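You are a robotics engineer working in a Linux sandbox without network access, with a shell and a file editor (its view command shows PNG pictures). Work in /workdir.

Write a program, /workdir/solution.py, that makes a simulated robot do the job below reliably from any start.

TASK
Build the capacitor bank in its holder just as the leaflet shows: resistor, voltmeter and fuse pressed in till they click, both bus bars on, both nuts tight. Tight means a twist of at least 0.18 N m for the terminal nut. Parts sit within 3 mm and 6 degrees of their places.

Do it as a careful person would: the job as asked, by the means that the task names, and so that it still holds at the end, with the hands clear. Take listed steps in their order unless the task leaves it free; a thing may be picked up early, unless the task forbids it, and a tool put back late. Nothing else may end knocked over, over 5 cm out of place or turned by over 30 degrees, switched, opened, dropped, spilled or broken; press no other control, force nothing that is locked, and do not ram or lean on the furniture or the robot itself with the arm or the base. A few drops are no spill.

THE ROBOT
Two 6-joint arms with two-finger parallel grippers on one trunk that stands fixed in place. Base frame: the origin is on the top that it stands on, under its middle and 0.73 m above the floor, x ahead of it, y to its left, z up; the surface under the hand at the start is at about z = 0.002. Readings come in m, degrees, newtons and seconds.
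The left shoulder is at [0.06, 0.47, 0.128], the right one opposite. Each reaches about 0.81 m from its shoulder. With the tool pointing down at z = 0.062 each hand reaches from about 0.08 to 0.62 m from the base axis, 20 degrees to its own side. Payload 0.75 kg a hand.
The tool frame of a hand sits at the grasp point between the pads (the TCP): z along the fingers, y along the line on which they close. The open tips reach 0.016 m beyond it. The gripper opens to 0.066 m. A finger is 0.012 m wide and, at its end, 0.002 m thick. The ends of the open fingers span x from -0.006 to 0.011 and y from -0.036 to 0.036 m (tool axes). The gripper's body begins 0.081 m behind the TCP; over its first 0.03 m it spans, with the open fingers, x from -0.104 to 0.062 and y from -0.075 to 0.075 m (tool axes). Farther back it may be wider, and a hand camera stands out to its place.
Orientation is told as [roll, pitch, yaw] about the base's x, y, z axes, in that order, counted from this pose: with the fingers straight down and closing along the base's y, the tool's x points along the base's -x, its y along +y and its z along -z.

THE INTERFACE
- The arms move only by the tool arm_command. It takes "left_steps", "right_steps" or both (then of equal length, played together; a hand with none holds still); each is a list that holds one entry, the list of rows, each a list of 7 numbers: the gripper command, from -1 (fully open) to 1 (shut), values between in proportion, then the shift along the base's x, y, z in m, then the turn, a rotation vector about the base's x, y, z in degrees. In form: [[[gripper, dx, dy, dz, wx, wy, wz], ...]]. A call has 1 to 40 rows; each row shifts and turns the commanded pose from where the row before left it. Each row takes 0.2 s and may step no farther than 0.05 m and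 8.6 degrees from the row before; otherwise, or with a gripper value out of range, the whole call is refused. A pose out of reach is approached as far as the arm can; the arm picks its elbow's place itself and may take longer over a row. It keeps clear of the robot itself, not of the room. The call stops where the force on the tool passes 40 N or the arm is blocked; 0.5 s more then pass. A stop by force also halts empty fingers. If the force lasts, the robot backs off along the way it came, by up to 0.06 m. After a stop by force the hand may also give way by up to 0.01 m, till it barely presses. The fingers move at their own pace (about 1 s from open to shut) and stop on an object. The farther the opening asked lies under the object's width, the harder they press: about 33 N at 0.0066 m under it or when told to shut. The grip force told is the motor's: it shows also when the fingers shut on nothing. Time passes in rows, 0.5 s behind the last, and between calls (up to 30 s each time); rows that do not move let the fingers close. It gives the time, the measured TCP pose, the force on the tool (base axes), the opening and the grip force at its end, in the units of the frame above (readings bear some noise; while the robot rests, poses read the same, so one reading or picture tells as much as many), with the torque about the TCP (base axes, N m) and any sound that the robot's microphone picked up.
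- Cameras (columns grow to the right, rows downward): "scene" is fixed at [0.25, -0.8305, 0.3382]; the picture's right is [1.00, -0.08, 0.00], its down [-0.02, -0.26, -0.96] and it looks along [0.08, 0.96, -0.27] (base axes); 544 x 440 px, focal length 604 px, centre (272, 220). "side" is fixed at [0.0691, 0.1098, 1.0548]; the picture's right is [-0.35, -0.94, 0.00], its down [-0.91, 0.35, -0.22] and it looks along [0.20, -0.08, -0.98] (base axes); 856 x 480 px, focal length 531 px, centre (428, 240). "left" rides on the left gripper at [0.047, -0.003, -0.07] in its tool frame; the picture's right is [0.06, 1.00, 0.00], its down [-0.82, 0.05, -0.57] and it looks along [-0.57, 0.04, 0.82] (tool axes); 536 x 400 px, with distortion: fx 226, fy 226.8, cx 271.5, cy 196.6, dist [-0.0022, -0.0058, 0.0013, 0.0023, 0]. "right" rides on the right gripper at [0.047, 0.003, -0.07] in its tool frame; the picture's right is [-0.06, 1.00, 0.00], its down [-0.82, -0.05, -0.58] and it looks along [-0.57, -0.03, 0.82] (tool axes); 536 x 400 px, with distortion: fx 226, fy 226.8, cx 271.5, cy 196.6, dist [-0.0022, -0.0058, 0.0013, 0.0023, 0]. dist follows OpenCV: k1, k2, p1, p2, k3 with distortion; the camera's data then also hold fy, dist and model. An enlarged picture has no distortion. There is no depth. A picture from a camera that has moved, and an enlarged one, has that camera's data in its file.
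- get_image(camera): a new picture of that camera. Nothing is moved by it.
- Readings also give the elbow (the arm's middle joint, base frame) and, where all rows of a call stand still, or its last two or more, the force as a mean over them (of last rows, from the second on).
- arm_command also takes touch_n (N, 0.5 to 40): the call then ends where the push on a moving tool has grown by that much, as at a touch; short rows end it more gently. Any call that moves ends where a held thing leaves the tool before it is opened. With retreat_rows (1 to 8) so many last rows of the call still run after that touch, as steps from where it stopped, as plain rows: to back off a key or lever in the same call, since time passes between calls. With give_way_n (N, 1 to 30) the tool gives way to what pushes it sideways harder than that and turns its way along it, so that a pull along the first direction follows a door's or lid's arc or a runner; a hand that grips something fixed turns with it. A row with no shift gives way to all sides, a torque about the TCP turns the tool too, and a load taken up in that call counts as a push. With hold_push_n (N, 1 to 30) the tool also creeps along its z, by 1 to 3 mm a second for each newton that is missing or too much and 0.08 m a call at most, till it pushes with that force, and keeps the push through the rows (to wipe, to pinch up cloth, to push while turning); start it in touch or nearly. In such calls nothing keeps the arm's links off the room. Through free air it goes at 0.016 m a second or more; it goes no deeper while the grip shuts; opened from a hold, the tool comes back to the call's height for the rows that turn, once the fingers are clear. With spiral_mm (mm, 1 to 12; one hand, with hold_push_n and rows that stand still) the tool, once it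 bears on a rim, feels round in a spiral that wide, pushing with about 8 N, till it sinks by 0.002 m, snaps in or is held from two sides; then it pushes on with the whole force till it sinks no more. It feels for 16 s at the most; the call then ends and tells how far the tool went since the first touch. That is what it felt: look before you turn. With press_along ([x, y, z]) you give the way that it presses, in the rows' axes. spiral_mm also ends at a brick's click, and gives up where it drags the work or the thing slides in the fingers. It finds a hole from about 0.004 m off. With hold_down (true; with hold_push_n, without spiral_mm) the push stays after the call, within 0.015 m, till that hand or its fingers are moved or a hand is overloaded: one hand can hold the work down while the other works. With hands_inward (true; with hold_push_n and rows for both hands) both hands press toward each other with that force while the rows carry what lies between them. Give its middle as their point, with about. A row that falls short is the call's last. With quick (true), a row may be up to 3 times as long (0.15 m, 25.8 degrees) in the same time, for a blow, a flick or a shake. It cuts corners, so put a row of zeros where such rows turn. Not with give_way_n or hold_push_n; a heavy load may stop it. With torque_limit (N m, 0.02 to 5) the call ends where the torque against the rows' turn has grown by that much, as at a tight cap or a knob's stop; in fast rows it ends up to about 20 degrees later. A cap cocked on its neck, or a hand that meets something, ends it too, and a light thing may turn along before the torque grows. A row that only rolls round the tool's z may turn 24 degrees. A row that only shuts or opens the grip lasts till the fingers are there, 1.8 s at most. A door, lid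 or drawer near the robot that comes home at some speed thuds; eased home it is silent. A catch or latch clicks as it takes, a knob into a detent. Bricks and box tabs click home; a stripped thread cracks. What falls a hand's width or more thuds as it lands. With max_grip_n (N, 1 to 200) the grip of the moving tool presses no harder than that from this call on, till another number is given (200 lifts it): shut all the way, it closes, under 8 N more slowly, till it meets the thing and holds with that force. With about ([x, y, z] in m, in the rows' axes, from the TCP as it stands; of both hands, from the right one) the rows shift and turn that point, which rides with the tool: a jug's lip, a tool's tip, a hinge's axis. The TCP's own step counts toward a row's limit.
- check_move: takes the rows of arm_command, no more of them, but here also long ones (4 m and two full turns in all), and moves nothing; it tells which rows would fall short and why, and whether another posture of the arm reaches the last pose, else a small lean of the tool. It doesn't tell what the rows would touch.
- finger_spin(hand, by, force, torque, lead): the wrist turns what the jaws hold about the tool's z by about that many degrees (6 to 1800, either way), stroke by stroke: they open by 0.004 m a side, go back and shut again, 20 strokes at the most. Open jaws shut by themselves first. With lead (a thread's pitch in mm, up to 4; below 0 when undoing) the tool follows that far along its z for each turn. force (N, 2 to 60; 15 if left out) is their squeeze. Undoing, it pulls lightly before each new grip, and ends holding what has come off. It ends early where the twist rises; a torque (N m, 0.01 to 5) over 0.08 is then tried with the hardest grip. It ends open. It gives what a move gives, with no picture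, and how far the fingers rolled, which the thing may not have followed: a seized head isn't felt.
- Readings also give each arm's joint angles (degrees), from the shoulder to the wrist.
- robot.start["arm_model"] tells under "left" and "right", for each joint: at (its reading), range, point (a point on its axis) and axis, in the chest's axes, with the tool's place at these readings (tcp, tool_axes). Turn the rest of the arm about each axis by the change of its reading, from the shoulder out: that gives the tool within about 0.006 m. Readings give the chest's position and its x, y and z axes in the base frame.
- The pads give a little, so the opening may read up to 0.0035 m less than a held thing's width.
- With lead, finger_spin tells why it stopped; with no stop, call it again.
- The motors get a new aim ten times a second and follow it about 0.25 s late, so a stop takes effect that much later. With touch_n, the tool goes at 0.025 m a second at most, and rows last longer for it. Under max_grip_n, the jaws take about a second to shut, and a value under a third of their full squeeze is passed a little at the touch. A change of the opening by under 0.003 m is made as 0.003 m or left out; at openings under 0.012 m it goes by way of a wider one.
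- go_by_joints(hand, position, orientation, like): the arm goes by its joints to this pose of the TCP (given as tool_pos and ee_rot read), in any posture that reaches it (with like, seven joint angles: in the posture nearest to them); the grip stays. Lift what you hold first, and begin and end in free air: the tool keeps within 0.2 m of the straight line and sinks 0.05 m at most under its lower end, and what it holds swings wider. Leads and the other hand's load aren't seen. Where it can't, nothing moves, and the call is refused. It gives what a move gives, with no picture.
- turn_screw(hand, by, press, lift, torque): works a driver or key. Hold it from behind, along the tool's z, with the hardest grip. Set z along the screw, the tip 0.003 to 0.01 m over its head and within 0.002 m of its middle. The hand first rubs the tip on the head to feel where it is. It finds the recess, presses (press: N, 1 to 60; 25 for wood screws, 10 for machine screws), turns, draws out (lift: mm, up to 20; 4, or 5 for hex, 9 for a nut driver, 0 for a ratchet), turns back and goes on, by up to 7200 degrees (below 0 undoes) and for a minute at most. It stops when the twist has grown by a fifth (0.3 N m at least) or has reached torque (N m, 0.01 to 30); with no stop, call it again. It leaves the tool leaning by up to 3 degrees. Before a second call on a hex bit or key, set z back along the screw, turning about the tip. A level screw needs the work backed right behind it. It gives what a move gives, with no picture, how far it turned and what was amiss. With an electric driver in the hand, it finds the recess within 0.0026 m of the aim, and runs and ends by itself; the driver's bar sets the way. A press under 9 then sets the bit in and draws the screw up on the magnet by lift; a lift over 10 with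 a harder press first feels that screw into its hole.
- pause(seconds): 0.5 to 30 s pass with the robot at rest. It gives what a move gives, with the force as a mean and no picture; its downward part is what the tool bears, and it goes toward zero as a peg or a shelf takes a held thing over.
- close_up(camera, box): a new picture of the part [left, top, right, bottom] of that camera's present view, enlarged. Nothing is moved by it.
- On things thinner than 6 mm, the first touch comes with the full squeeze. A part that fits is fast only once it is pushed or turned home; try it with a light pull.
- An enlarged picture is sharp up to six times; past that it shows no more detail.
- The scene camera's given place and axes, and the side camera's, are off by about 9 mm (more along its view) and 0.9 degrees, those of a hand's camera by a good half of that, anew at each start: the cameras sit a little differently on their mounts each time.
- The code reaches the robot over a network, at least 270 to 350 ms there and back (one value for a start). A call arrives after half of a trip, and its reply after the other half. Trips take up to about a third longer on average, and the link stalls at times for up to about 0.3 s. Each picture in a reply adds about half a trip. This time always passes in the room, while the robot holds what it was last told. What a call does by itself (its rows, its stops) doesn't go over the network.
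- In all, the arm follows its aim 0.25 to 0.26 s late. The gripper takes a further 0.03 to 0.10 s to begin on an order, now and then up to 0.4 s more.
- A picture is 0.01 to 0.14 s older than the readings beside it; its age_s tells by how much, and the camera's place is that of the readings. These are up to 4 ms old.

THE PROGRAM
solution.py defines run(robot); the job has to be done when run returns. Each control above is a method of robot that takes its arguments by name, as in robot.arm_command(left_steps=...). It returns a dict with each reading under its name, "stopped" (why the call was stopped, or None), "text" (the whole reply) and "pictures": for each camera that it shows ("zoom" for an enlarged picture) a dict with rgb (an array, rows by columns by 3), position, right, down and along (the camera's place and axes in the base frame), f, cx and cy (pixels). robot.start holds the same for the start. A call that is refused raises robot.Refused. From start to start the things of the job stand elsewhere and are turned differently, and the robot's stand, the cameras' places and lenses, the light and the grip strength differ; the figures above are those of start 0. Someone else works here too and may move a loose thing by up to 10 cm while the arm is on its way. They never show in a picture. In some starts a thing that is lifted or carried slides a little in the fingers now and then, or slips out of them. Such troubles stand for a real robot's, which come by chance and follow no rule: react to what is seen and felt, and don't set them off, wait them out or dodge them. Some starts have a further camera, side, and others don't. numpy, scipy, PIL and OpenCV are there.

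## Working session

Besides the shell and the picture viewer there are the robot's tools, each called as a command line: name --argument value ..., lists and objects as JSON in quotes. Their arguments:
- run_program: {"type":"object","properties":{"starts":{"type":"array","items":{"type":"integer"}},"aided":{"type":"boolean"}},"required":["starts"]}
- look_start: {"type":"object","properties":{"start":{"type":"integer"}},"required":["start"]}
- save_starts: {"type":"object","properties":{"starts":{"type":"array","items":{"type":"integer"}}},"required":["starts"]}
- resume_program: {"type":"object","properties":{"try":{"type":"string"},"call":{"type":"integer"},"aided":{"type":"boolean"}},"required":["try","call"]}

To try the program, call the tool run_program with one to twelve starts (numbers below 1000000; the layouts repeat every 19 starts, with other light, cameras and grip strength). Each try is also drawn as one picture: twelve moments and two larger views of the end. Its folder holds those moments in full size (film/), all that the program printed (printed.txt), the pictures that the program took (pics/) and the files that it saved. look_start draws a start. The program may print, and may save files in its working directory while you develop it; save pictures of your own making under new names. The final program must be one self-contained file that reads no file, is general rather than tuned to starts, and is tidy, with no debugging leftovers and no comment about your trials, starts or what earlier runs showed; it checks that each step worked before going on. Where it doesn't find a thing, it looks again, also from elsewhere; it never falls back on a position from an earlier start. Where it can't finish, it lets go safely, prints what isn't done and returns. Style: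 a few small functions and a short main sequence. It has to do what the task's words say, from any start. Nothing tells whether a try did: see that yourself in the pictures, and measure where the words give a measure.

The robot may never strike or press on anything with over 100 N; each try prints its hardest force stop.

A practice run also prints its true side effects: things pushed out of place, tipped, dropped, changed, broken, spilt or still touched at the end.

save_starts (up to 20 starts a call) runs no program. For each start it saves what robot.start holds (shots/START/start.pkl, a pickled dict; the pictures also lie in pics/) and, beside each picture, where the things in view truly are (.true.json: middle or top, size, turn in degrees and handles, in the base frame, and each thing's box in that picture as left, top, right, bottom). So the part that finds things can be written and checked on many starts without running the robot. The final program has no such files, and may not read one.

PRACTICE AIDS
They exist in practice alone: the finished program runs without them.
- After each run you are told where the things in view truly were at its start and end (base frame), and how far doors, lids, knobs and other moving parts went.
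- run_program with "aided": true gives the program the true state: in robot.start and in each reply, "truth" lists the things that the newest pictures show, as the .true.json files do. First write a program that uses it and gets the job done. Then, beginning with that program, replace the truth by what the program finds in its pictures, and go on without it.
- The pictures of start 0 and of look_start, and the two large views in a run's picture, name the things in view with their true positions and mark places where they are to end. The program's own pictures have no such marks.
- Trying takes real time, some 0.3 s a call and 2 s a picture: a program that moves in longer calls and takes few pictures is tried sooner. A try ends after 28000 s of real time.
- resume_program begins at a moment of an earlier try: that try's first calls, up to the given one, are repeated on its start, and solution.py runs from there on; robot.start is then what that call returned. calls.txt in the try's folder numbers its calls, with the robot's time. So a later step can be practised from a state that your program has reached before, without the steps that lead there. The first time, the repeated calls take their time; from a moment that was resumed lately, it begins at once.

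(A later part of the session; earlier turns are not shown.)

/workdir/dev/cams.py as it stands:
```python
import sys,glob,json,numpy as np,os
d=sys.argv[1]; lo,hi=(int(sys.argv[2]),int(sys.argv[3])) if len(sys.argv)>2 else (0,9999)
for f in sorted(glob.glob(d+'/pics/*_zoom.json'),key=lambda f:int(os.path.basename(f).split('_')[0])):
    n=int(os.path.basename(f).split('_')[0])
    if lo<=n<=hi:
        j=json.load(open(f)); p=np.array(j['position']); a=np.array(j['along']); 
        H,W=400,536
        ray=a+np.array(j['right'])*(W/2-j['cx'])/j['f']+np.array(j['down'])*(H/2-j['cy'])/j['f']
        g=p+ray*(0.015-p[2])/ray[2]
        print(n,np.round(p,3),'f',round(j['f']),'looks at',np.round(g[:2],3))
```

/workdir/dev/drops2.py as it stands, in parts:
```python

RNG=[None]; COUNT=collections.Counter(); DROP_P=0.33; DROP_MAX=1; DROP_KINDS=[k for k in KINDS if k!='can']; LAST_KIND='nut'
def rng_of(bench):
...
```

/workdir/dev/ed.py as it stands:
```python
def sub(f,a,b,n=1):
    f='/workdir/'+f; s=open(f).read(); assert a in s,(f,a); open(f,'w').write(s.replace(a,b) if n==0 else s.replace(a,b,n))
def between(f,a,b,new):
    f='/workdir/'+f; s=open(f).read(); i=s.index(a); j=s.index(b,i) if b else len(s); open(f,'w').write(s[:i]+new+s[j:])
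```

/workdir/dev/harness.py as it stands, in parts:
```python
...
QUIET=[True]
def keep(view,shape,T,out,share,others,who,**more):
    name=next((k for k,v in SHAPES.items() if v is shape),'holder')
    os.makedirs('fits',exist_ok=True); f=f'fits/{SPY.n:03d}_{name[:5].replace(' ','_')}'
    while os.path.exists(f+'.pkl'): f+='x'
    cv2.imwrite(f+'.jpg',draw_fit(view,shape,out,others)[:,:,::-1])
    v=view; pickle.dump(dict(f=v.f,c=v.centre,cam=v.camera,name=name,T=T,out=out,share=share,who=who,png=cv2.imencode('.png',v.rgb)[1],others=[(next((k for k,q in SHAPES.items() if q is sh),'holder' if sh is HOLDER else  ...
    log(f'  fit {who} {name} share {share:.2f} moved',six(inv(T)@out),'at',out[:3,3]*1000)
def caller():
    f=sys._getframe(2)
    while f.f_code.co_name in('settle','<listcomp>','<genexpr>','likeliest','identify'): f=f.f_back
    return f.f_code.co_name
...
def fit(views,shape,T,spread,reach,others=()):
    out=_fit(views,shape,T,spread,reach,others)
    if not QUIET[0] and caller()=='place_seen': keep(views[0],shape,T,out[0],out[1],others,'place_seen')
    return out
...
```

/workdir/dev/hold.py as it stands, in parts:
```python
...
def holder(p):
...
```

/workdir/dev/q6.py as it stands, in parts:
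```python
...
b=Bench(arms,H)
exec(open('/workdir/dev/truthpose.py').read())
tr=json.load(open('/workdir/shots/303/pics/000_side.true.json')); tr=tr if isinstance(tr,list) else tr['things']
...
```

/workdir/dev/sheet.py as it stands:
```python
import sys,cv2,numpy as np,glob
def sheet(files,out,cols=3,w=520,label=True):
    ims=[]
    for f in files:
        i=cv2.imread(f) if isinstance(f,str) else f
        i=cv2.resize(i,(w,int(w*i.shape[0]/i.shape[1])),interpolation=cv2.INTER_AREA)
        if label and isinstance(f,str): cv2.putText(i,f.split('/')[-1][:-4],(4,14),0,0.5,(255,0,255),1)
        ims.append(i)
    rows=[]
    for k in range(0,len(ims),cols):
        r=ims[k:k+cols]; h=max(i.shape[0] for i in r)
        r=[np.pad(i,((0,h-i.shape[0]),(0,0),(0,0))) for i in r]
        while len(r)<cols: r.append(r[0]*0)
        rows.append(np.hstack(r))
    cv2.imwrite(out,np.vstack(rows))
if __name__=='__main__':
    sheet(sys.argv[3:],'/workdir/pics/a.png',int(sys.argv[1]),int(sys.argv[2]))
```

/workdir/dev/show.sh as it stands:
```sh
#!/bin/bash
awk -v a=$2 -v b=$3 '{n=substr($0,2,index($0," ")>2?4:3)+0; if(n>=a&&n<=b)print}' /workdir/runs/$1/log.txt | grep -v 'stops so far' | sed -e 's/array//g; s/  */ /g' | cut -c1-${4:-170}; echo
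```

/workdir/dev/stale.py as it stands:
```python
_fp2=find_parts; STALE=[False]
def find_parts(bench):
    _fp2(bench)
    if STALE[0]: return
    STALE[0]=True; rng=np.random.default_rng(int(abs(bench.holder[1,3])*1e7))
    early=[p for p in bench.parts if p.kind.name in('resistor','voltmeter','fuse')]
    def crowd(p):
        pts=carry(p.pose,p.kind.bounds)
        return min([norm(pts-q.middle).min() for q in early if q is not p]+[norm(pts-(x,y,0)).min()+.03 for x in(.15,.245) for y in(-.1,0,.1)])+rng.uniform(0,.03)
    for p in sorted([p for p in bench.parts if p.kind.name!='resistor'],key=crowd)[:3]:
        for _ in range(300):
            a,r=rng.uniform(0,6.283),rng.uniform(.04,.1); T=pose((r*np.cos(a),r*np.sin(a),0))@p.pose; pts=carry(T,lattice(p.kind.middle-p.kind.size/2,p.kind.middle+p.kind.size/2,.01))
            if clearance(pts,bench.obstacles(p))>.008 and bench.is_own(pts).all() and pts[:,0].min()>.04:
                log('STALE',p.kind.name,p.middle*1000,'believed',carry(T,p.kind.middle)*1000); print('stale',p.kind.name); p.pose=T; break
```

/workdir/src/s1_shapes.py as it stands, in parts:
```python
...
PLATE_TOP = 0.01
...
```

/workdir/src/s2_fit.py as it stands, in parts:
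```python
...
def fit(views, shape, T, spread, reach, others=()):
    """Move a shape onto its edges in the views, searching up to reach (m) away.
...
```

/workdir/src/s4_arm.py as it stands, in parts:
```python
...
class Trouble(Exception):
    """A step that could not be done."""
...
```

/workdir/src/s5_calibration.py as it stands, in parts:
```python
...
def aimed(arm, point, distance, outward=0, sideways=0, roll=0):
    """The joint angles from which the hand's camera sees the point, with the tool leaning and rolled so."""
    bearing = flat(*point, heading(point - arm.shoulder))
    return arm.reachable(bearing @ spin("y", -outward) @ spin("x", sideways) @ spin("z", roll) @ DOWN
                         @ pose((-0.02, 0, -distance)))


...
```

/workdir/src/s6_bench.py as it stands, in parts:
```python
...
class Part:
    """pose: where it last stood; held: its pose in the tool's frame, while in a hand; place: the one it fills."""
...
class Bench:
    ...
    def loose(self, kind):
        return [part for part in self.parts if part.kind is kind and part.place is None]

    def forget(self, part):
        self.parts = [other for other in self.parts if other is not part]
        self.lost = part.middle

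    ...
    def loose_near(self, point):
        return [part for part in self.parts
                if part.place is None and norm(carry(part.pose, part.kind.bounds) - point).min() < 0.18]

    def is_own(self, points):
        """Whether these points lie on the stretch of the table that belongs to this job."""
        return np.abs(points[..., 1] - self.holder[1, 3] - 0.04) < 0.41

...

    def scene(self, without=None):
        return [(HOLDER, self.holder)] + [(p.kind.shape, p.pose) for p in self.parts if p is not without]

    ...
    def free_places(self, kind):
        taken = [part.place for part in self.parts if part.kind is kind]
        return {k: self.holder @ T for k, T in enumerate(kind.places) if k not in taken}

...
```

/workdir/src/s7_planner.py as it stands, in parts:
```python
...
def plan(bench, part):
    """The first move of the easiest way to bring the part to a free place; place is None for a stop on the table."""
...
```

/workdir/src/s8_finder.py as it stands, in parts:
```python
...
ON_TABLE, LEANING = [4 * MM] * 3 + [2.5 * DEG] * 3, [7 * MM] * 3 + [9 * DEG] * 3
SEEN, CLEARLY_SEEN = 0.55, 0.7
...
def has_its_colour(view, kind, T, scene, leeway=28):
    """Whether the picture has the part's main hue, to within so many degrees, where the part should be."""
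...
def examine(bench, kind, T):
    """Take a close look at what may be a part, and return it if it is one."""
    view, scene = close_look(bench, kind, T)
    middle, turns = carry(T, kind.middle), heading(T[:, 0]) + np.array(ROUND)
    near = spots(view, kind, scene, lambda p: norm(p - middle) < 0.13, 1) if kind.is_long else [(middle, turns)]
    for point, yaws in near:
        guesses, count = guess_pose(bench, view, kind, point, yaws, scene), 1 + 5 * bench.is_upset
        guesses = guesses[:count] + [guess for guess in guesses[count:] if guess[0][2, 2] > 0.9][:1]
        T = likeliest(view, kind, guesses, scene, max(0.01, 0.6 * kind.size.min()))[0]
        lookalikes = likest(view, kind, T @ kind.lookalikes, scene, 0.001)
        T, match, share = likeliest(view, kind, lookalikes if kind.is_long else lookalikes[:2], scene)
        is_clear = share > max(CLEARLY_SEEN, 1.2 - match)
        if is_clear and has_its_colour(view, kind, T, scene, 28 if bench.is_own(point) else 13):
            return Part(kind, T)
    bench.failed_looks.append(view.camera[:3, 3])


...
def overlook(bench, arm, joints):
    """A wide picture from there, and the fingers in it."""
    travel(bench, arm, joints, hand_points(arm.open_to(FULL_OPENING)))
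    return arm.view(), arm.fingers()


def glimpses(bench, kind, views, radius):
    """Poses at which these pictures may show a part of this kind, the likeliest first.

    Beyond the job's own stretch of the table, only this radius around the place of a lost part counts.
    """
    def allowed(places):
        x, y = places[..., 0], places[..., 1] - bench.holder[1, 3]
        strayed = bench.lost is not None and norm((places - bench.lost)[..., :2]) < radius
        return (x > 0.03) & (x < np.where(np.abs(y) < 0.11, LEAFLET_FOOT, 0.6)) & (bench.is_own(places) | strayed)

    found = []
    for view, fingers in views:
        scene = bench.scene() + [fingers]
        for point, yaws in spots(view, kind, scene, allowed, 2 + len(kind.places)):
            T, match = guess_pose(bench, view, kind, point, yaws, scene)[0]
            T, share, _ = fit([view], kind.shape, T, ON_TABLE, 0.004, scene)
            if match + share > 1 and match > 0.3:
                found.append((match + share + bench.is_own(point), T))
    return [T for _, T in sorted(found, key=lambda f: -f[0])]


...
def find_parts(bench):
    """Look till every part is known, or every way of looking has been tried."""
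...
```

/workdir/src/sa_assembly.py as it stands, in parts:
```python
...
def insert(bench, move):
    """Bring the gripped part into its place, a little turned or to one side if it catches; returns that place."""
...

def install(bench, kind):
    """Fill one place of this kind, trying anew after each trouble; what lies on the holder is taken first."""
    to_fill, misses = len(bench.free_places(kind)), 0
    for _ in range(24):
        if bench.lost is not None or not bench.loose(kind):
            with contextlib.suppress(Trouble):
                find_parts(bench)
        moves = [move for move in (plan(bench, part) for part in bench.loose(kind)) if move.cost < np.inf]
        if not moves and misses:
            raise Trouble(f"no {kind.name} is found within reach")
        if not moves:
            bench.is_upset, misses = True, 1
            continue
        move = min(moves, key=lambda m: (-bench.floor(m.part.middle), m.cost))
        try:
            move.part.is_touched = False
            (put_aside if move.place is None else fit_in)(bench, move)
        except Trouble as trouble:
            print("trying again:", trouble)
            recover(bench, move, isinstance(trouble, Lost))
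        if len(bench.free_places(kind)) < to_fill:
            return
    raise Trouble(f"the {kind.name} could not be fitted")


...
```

View /workdir/pics/a.png

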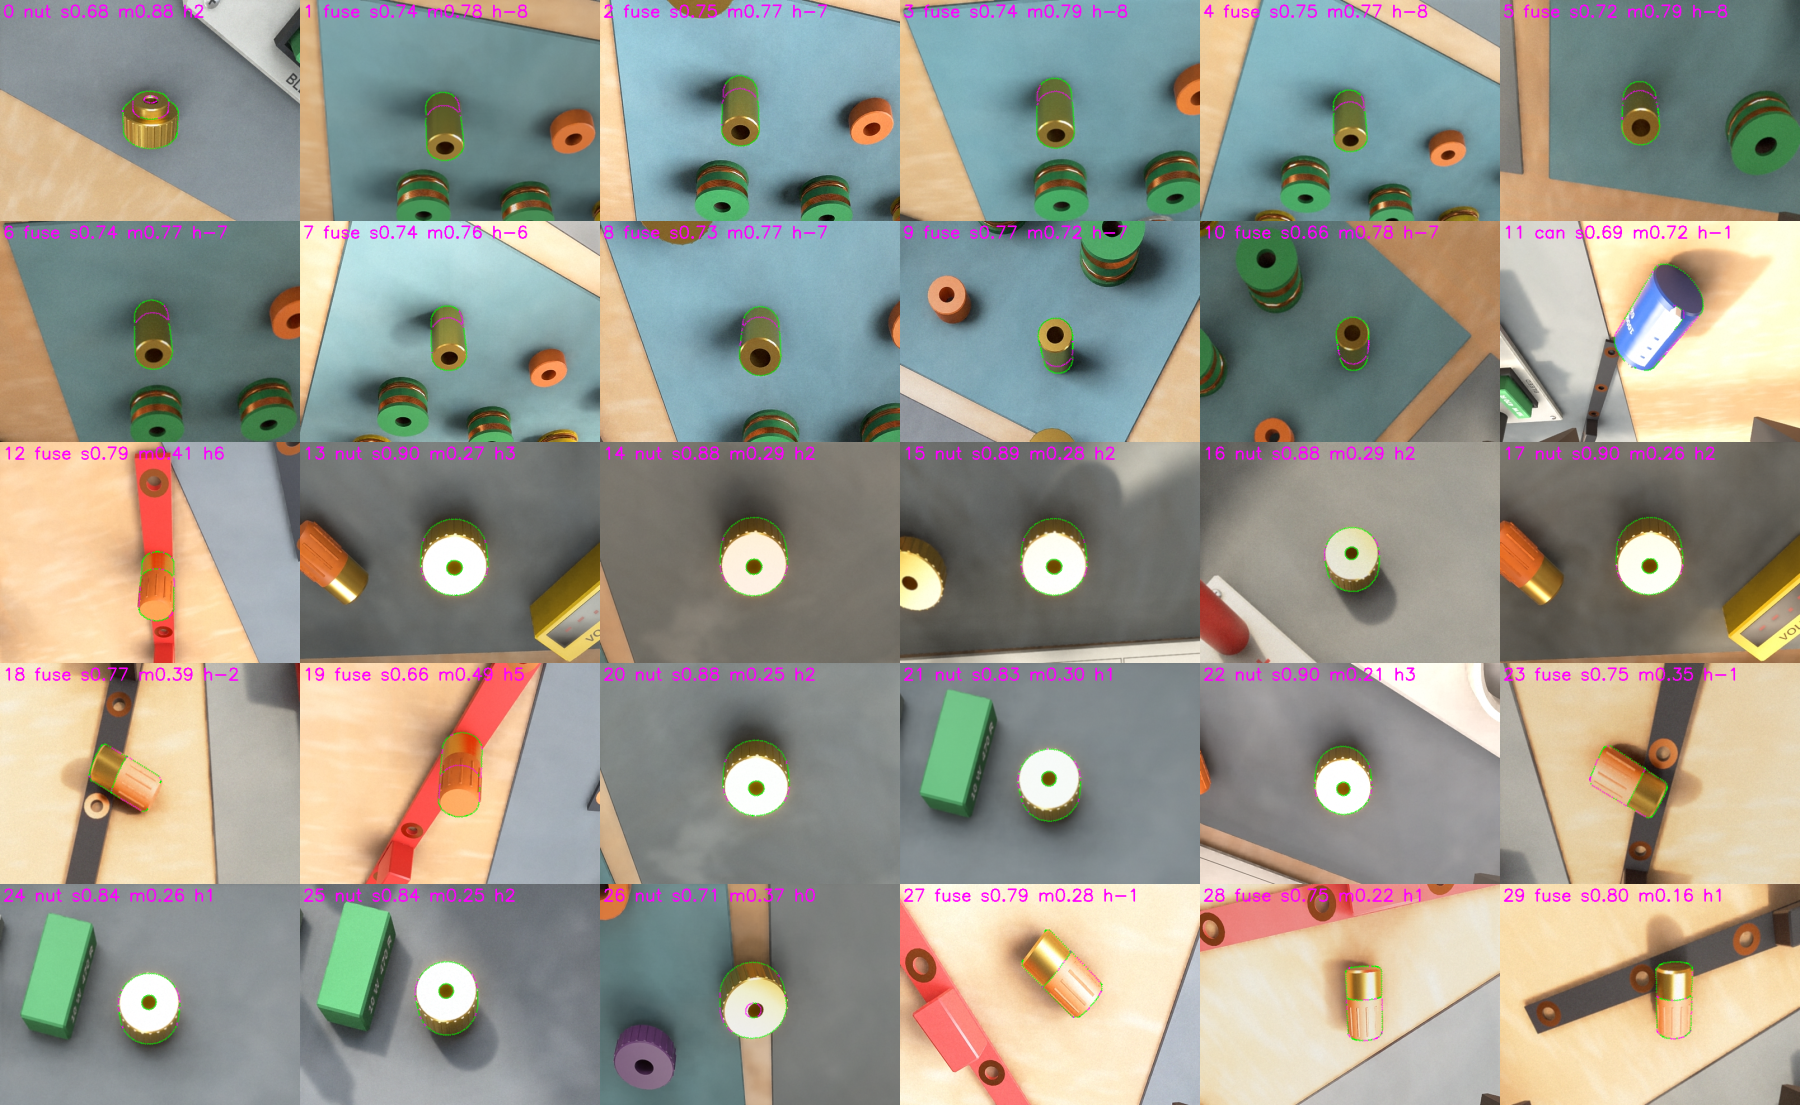

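```bash
cd /workdir && cat > /tmp/p2.py <<'E'
import sys; sys.path.insert(0,'/workdir/dev')
from ed import *
sub('src/s6_bench.py','''    def scene(self, without=None):''','''    def bears(self, part):
        """Whether the part is where something can bear it: low over the table, or anywhere on the holder."""
        floor = self.floor(part.middle)
        return -0.006 < part.bottom - floor < (0.08 if floor == PLATE_TOP else 0.009)

    def scene(self, without=None):''')
sub('src/s8_finder.py','''        is_clear = share > max(CLEARLY_SEEN, 1.2 - match)
        if is_clear and has_its_colour(view, kind, T, scene, 28 if bench.is_own(point) else 13):
            return Part(kind, T)
''','''        part, leeway = Part(kind, T), 28 if bench.is_own(point) else 13
        if share > max(CLEARLY_SEEN, 1.1 - match) and bench.bears(part) and has_its_colour(view, kind, T, scene, leeway):
            return part
''')
sub('src/s8_finder.py','''def glimpses(bench, kind, views, radius):''','''def review(bench, move):
    """Look down on where the move takes and leaves its part, and forget the neighbours that are no longer there."""
    for point in [move.part.middle] + [move.goal[:3, 3]] * (move.place is None):
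        neighbours = [part for part in bench.loose_near(point) if part is not move.part]
        if neighbours:
            view, fingers = overlook(bench, move.arm, aimed(move.arm, point * (1, 1, 0), 0.27))
            for part in neighbours:
                if fit([view], part.kind.shape, part.pose, ON_TABLE, 0.004, bench.scene(part) + [fingers])[1] < SEEN:
                    bench.forget(part)


def glimpses(bench, kind, views, radius):''')
between('src/sa_assembly.py','def install(bench, kind):','        try:\n            move.part.is_touched','''def easiest_move(bench, kind):
    """The easiest move with a loose part of this kind, if there is any; what lies on the holder is taken first."""
    if bench.lost is not None or not bench.loose(kind):
        with contextlib.suppress(Trouble):
            find_parts(bench)
    moves = [move for move in (plan(bench, part) for part in bench.loose(kind)) if move.cost < np.inf]
    return min(moves, key=lambda move: (-bench.floor(move.part.middle), move.cost), default=None)


def next_move(bench, kind):
    """The easiest move, planned anew if a look shows that things around it have been moved."""
    move = easiest_move(bench, kind)
    if move is not None:
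        with contextlib.suppress(Trouble):
            review(bench, move)
    return move if bench.lost is None else easiest_move(bench, kind)


def install(bench, kind):
    """Fill one place of this kind, trying anew after each trouble."""
    to_fill, misses = len(bench.free_places(kind)), 0
    for _ in range(24):
        move = next_move(bench, kind)
        if move is None and misses:
            raise Trouble(f"no {kind.name} is found within reach")
        if move is None:
            bench.is_upset, misses = True, 1
            continue
''')
E
python3 /tmp/p2.py && sed -n '/^def easiest_move/,/^def run/p' src/sa_assembly.py; cat dev/lint.py; dev/show.sh 028_start140 0 9999 | grep -n "INDUCED\|TROUBLE\|MISSING\|GLIMPSES can" | head -30
```

```text
def easiest_move(bench, kind):
    """The easiest move with a loose part of this kind, if there is any; what lies on the holder is taken first."""
    if bench.lost is not None or not bench.loose(kind):
        with contextlib.suppress(Trouble):
            find_parts(bench)
    moves = [move for move in (plan(bench, part) for part in bench.loose(kind)) if move.cost < np.inf]
    return min(moves, key=lambda move: (-bench.floor(move.part.middle), move.cost), default=None)


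def next_move(bench, kind):
    """The easiest move, planned anew if a look shows that things around it have been moved."""
    move = easiest_move(bench, kind)
    if move is not None:
        with contextlib.suppress(Trouble):
            review(bench, move)
    return move if bench.lost is None else easiest_move(bench, kind)


def install(bench, kind):
    """Fill one place of this kind, trying anew after each trouble."""
    to_fill, misses = len(bench.free_places(kind)), 0
    for _ in range(24):
        move = next_move(bench, kind)
        if move is None and misses:
            raise Trouble(f"no {kind.name} is found within reach")
        if move is None:
            bench.is_upset, misses = True, 1
            continue
        try:
            move.part.is_touched = False
            (put_aside if move.place is None else fit_in)(bench, move)
        except Trouble as trouble:
            print("trying again:", trouble)
            recover(bench, move, isinstance(trouble, Lost))
        if len(bench.free_places(kind)) < to_fill:
            return
    raise Trouble(f"the {kind.name} could not be fitted")


def run(robot):
import ast,re,collections
s=open('/workdir/solution.py').read(); t=ast.parse(s)
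print('long lines',[i+1 for i,l in enumerate(s.splitlines()) if len(l)>120])
words=collections.Counter(re.findall(r'[A-Za-z_]\w*',s))
defs=[n.name for n in ast.walk(t) if isinstance(n,(ast.FunctionDef,ast.ClassDef))]+[n.id for n in ast.walk(t) if isinstance(n,ast.Name) and isinstance(n.ctx,ast.Store)]
print('used once',sorted({d for d in defs if words[d]<2 and d not in('run','_','__init__')}))
print('suspect',[l for l in s.splitlines() if re.search(r'\btruth\b|open\(|pickle|debug|TODO|start \d',l)])
print('longest',sorted(((n.end_lineno-n.lineno+1,n.name) for n in ast.walk(t) if isinstance(n,ast.FunctionDef)),reverse=True)[:6])
24:[ 60 151.0] GLIMPSES can (0.42,0.32) (0.46,0.21) (0.46,0.20) (0.42,0.32) (0.42,0.32) (0.46,0.20) (0.40,0.42) (0.46,0.21) (0.40,0.41) (0.40,0.42) (0.45,0.20) (0.42,0.31) (
69:[ 95 235.2] GLIMPSES can (0.19,0.17) (0.19,0.17) (0.19,0.17) (0.19,0.17) (0.19,0.17)
75:[ 97 242.0] MISSING []
388:[380 744.6] INDUCED SLIDE
395:[385 754.0] INDUCED DROP can 0.71 [258.3 91.7 192. ]
396:[385 754.0] TROUBLE Trouble('induced drop') hand [258.3 91.7 192. ] opening 0.0 truth (([337., 126., 42.]), [(26.0, 126)])
398:[390 765.7] GLIMPSES can 
399:[403 790.7] GLIMPSES can 
400:[421 827.6] GLIMPSES can 
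401:[447 884.0] GLIMPSES can 
402:[447 884.0] MISSING ['can']
420:[465 916.8] INDUCED DROP can 0.54 [420.8 379.4 159.8]
421:[465 916.8] TROUBLE Trouble('induced drop') hand [420.8 379.4 159.8] opening 0.0 truth (([348., 255., 20.]), [(-179.0, 90)])
423:[470 926.5] GLIMPSES can (0.35,0.22) (0.35,0.27)
444:[487 962.4] GLIMPSES can 
445:[505 999.8] GLIMPSES can (0.58,0.22)
456:[533 1064.3] GLIMPSES can 
457:[533 1064.3] MISSING ['can']
495:[565 1134.2] GLIMPSES can 
496:[578 1158.6] GLIMPSES can 
497:[596 1196.0] GLIMPSES can (0.59,0.22)
508:[624 1260.4] GLIMPSES can 
509:[624 1260.4] MISSING ['can']
547:[662 1326.8] GLIMPSES can 
548:[675 1352.4] GLIMPSES can 
549:[693 1388.9] GLIMPSES can (0.58,0.22)
560:[721 1450.9] GLIMPSES can 
561:[721 1450.9] MISSING ['can']
563:[735 1484.9] GLIMPSES can 
564:[753 1522.2] GLIMPSES can (0.58,0.23)
```

```bash
cd /workdir && python3 dev/cams.py runs/028_start140 0 9999 | sed -n '1,200p' | awk '{print}' | tail -75 | head -40; ls runs/028_start140/pics | wc -l; ls runs/028_start140/ckpt; grep -n "close_up" runs/028_start140/calls.txt | awk -F'[: ]' '$1>380 && $1<450' | cut -c1-120 | head -20
```

```text
493 [ 0.401 -0.239  0.337] f 214 looks at [0.444 0.037]
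495 [ 0.403 -0.423  0.34 ] f 214 looks at [ 0.451 -0.155]
499 [0.389 0.426 0.198] f 556 looks at [0.411 0.422]
501 [0.386 0.43  0.168] f 440 looks at [0.412 0.419]
511 [0.379 0.435 0.142] f 284 looks at [0.433 0.422]
517 [0.408 0.412 0.337] f 214 looks at [0.521 0.194]
519 [0.394 0.372 0.343] f 214 looks at [0.606 0.479]
521 [0.275 0.389 0.191] f 499 looks at [0.381 0.238]
523 [0.268 0.388 0.187] f 494 looks at [0.372 0.24 ]
525 [0.079 0.199 0.343] f 214 looks at [0.306 0.198]
528 [0.234 0.201 0.341] f 214 looks at [0.468 0.185]
530 [0.394 0.186 0.341] f 214 looks at [0.629 0.167]
533 [ 0.391 -0.173  0.343] f 214 looks at [ 0.645 -0.177]
535 [ 0.237 -0.186  0.341] f 214 looks at [ 0.479 -0.192]
537 [ 0.08  -0.187  0.34 ] f 214 looks at [ 0.301 -0.208]
540 [0.393 0.302 0.341] f 214 looks at [0.638 0.28 ]
542 [0.313 0.068 0.339] f 214 looks at [0.575 0.023]
544 [0.157 0.079 0.34 ] f 214 looks at [0.382 0.063]
546 [0.172 0.356 0.342] f 214 looks at [0.408 0.337]
549 [ 0.174 -0.35   0.341] f 214 looks at [ 0.43  -0.357]
552 [ 0.151 -0.067  0.345] f 214 looks at [ 0.385 -0.069]
554 [ 0.31  -0.057  0.343] f 214 looks at [ 0.584 -0.036]
556 [ 0.4   -0.286  0.338] f 214 looks at [ 0.658 -0.293]
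559 [0.468 0.086 0.183] f 488 looks at [0.573 0.201]
561 [0.187 0.088 0.337] f 214 looks at [ 0.17 -0.16]
563 [0.179 0.25  0.343] f 214 looks at [ 0.161 -0.004]
565 [0.179 0.429 0.345] f 214 looks at [0.167 0.168]
567 [0.391 0.105 0.326] f 214 looks at [ 0.436 -0.274]
569 [0.404 0.248 0.341] f 214 looks at [ 0.389 -0.007]
571 [0.4   0.43  0.336] f 214 looks at [0.39  0.181]
575 [ 0.172 -0.084  0.342] f 214 looks at [0.196 0.195]
577 [ 0.176 -0.236  0.336] f 214 looks at [0.204 0.038]
579 [ 0.178 -0.42   0.338] f 214 looks at [ 0.22  -0.143]
581 [ 0.386 -0.095  0.326] f 214 looks at [0.493 0.337]
583 [ 0.401 -0.239  0.339] f 214 looks at [0.442 0.036]
585 [ 0.401 -0.423  0.338] f 214 looks at [ 0.449 -0.155]
588 [0.35  0.33  0.208] f 538 looks at [0.346 0.233]
590 [0.351 0.31  0.146] f 400 looks at [0.344 0.241]
596 [0.357 0.279 0.132] f 254 looks at [0.332 0.254]
599 [0.277 0.18  0.166] f 257 looks at [-0.098 -0.85 ]
526
123.pkl
149.pkl
177.pkl
211.pkl
240.pkl
266.pkl
302.pkl
337.pkl
368.pkl
386.pkl
42.pkl
447.pkl
466.pkl
533.pkl
561.pkl
624.pkl
658.pkl
721.pkl
97.pkl
382:382 746.8 s close_up
388:388 761.5 s close_up
390:390 766.0 s close_up
392:392 770.6 s close_up
394:394 773.7 s close_up
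396:396 776.8 s close_up
399:399 784.8 s close_up
401:401 787.9 s close_up
403:403 791.0 s close_up
406:406 800.0 s close_up
408:408 803.9 s close_up
410:410 807.0 s close_up
412:412 811.3 s close_up
415:415 816.5 s close_up
417:417 820.9 s close_up
419:419 824.0 s close_up
421:421 827.9 s close_up
424:424 838.2 s close_up
426:426 841.3 s close_up
428:428 844.8 s close_up
```

```bash
cd /workdir && awk '/close_up/{k++; if($1==388||$1==390||$1==394||$1==410) print $1,k}' runs/028_start140/calls.txt; ls runs/028_start140/pics | head -5; python3 dev/cams.py runs/028_start140 290 330
```

```text
388 100
390 101
394 103
410 110
000_left.json
000_left.png
000_right.json
000_right.png
000_scene.json
291 [ 0.26  -0.03   0.129] f 594 looks at [0.248 0.008]
293 [ 0.322 -0.103  0.15 ] f 602 looks at [-0.021  0.158]
306 [ 0.349 -0.121  0.068] f 736 looks at [ 0.244 -0.039]
308 [ 0.194 -0.03   0.198] f 1048 looks at [ 0.237 -0.038]
310 [ 0.196 -0.033  0.165] f 891 looks at [ 0.238 -0.039]
318 [ 0.195 -0.036  0.13 ] f 629 looks at [ 0.247 -0.048]
320 [0.272 0.01  0.216] f 625 looks at [ 0.359 -0.035]
323 [0.274 0.014 0.145] f 632 looks at [ 0.328 -0.021]
324 [0.274 0.014 0.145] f 356 looks at [0.31  0.001]
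```

```bash
cd /workdir && python3 dev/cams.py runs/028_start140 0 9999 | awk '$1>=380 && $1<=420'; python3 dev/sheet.py 2 700 runs/028_start140/pics/388_zoom.png runs/028_start140/pics/390_zoom.png runs/028_start140/pics/394_zoom.png runs/028_start140/pics/410_zoom.png
```

```text
380 [0.395 0.183 0.229] f 469 looks at [0.354 0.055]
382 [0.417 0.36  0.192] f 545 looks at [0.44  0.307]
384 [0.418 0.364 0.168] f 473 looks at [0.441 0.305]
391 [0.415 0.364 0.139] f 292 looks at [0.458 0.288]
393 [0.361 0.099 0.229] f 298 looks at [0.344 0.237]
396 [0.361 0.095 0.156] f 297 looks at [0.347 0.193]
397 [0.361 0.095 0.156] f 352 looks at [0.372 0.135]
413 [0.355 0.109 0.244] f 450 looks at [0.368 0.146]
415 [0.167 0.213 0.194] f 598 looks at [0.208 0.166]
417 [0.167 0.217 0.167] f 510 looks at [0.218 0.164][ WARN:0@0.008] global loadsave.cpp:275 findDecoder imread_('runs/028_start140/pics/388_zoom.png'): can't open/read file: check file path/integrity
Traceback (most recent call last):
  File "/workdir/dev/sheet.py", line 17, in <module>
    sheet(sys.argv[3:],'/workdir/pics/a.png',int(sys.argv[1]),int(sys.argv[2]))
    ~~~~~^^^^^^^^^^^^^^^^^^^^^^^^^^^^^^^^^^^^^^^^^^^^^^^^^^^^^^^^^^^^^^^^^^^^^^
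  File "/workdir/dev/sheet.py", line 6, in sheet
    i=cv2.resize(i,(w,int(w*i.shape[0]/i.shape[1])),interpolation=cv2.INTER_AREA)
                            ^^^^^^^
AttributeError: 'NoneType' object has no attribute 'shape'
```

```bash
cd /workdir && python3 dev/cams.py runs/028_start140 0 9999 | awk '$1>=417 && $1<=475'
```

```text
417 [0.167 0.217 0.167] f 510 looks at [0.218 0.164]
427 [0.173 0.216 0.162] f 307 looks at [0.261 0.138]
434 [0.272 0.118 0.337] f 214 looks at [ 0.186 -0.116]
436 [0.236 0.101 0.338] f 214 looks at [0.449 0.015]
438 [0.08  0.199 0.346] f 214 looks at [0.312 0.196]
440 [0.236 0.201 0.339] f 214 looks at [0.467 0.184]
442 [0.398 0.189 0.342] f 214 looks at [0.634 0.168]
445 [ 0.392 -0.172  0.341] f 214 looks at [ 0.641 -0.176]
447 [ 0.236 -0.186  0.341] f 214 looks at [ 0.481 -0.19 ]
449 [ 0.081 -0.191  0.342] f 214 looks at [ 0.306 -0.209]
452 [0.393 0.305 0.336] f 214 looks at [0.628 0.284]
455 [0.314 0.066 0.339] f 214 looks at [0.578 0.02 ]
457 [0.16  0.076 0.337] f 214 looks at [0.379 0.064]
459 [0.171 0.36  0.341] f 214 looks at [0.407 0.34 ]
462 [ 0.175 -0.35   0.339] f 214 looks at [ 0.432 -0.354]
464 [ 0.148 -0.071  0.34 ] f 214 looks at [ 0.378 -0.075]
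466 [ 0.315 -0.054  0.341] f 214 looks at [ 0.588 -0.032]
468 [ 0.4   -0.287  0.338] f 214 looks at [ 0.653 -0.301]
471 [0.186 0.09  0.34 ] f 214 looks at [ 0.165 -0.16 ]
473 [0.18  0.245 0.34 ] f 214 looks at [ 0.162 -0.005]
475 [0.179 0.425 0.34 ] f 214 looks at [0.167 0.173]
```

```bash
cd /workdir && python3 dev/sheet.py 2 800 runs/028_start140/pics/436_zoom.png runs/028_start140/pics/440_zoom.png
```

```text
(no output)
```

View /workdir/pics/a.png

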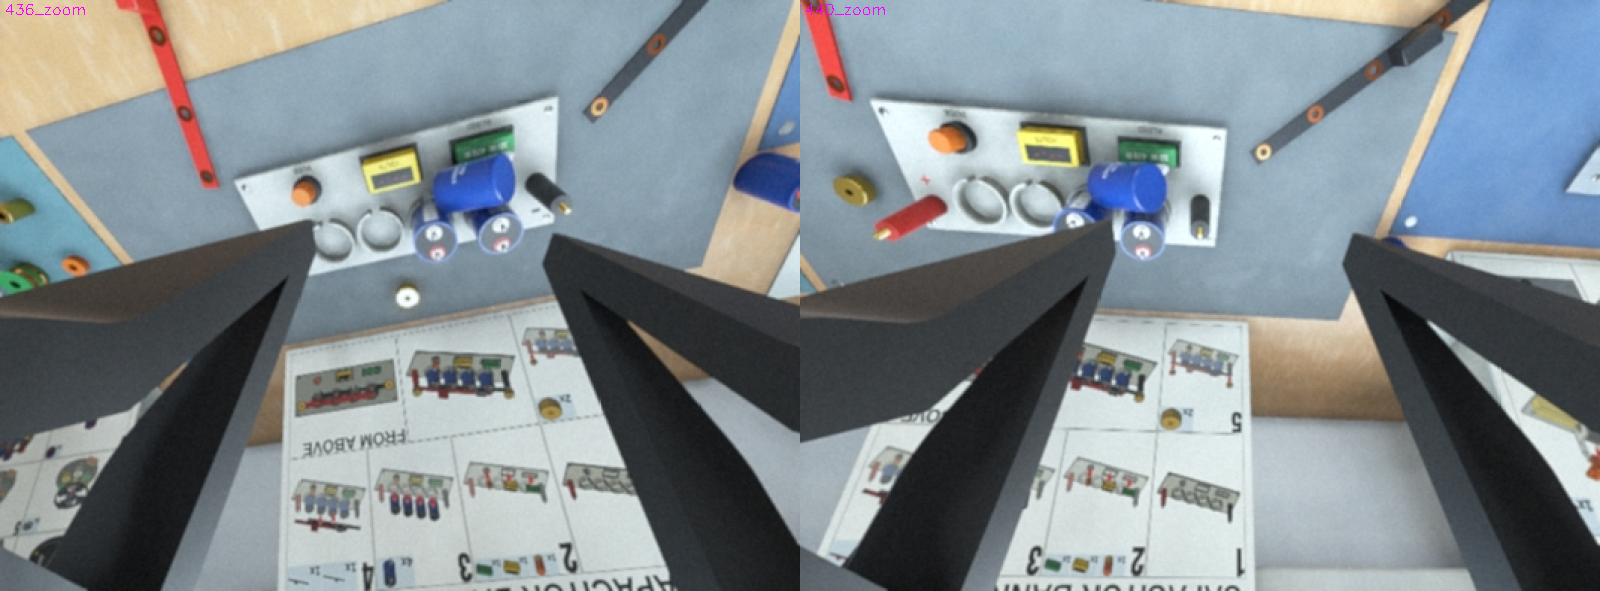

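```bash
cd /workdir && python3 - <<'E'
import sys; sys.path.insert(0,'/workdir/dev')
from ed import *
sub('dev/harness.py',"""    if not QUIET[0] and caller()=='place_seen': keep(views[0],shape,T,out[0],out[1],others,'place_seen')""","""    if not QUIET[0] and caller() in('place_seen','review'): keep(views[0],shape,T,out[0],out[1],others,caller())""")
E
sed -i 's/DROP_P=0.33/DROP_P=0.2/' dev/drops2.py; cat dev/stale.py | head -3; python3 dev/build.py && python3 dev/lint.py && python3 dev/build.py truthpose.py harness.py t_full.py drops2.py stale.py
```

```text
_fp2=find_parts; STALE=[False]
def find_parts(bench):
    _fp2(bench)
1703 lines
long lines [1212]
used once []
suspect []
longest [(36, 'calibrate'), (32, 'fit'), (27, 'likest'), (26, 'grasp_costs'), (25, 'spots'), (23, 'viewpoint')]
1920 lines
```

```bash
cd /workdir && python3 - <<'E'
import sys; sys.path.insert(0,'/workdir/dev')
from ed import *
sub('src/s8_finder.py','''        part, leeway = Part(kind, T), 28 if bench.is_own(point) else 13
        if share > max(CLEARLY_SEEN, 1.1 - match) and bench.bears(part) and has_its_colour(view, kind, T, scene, leeway):
            return part
''','''        is_clear = share > max(CLEARLY_SEEN, 1.1 - match) and bench.bears(Part(kind, T))
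        if is_clear and has_its_colour(view, kind, T, scene, 28 if bench.is_own(point) else 13):
            return Part(kind, T)
''')
E
python3 dev/build.py && python3 dev/lint.py && python3 dev/build.py truthpose.py harness.py t_full.py drops2.py stale.py
```

```text
1703 lines
long lines []
used once []
suspect []
longest [(36, 'calibrate'), (32, 'fit'), (27, 'likest'), (26, 'grasp_costs'), (25, 'spots'), (23, 'viewpoint')]
1920 lines
```

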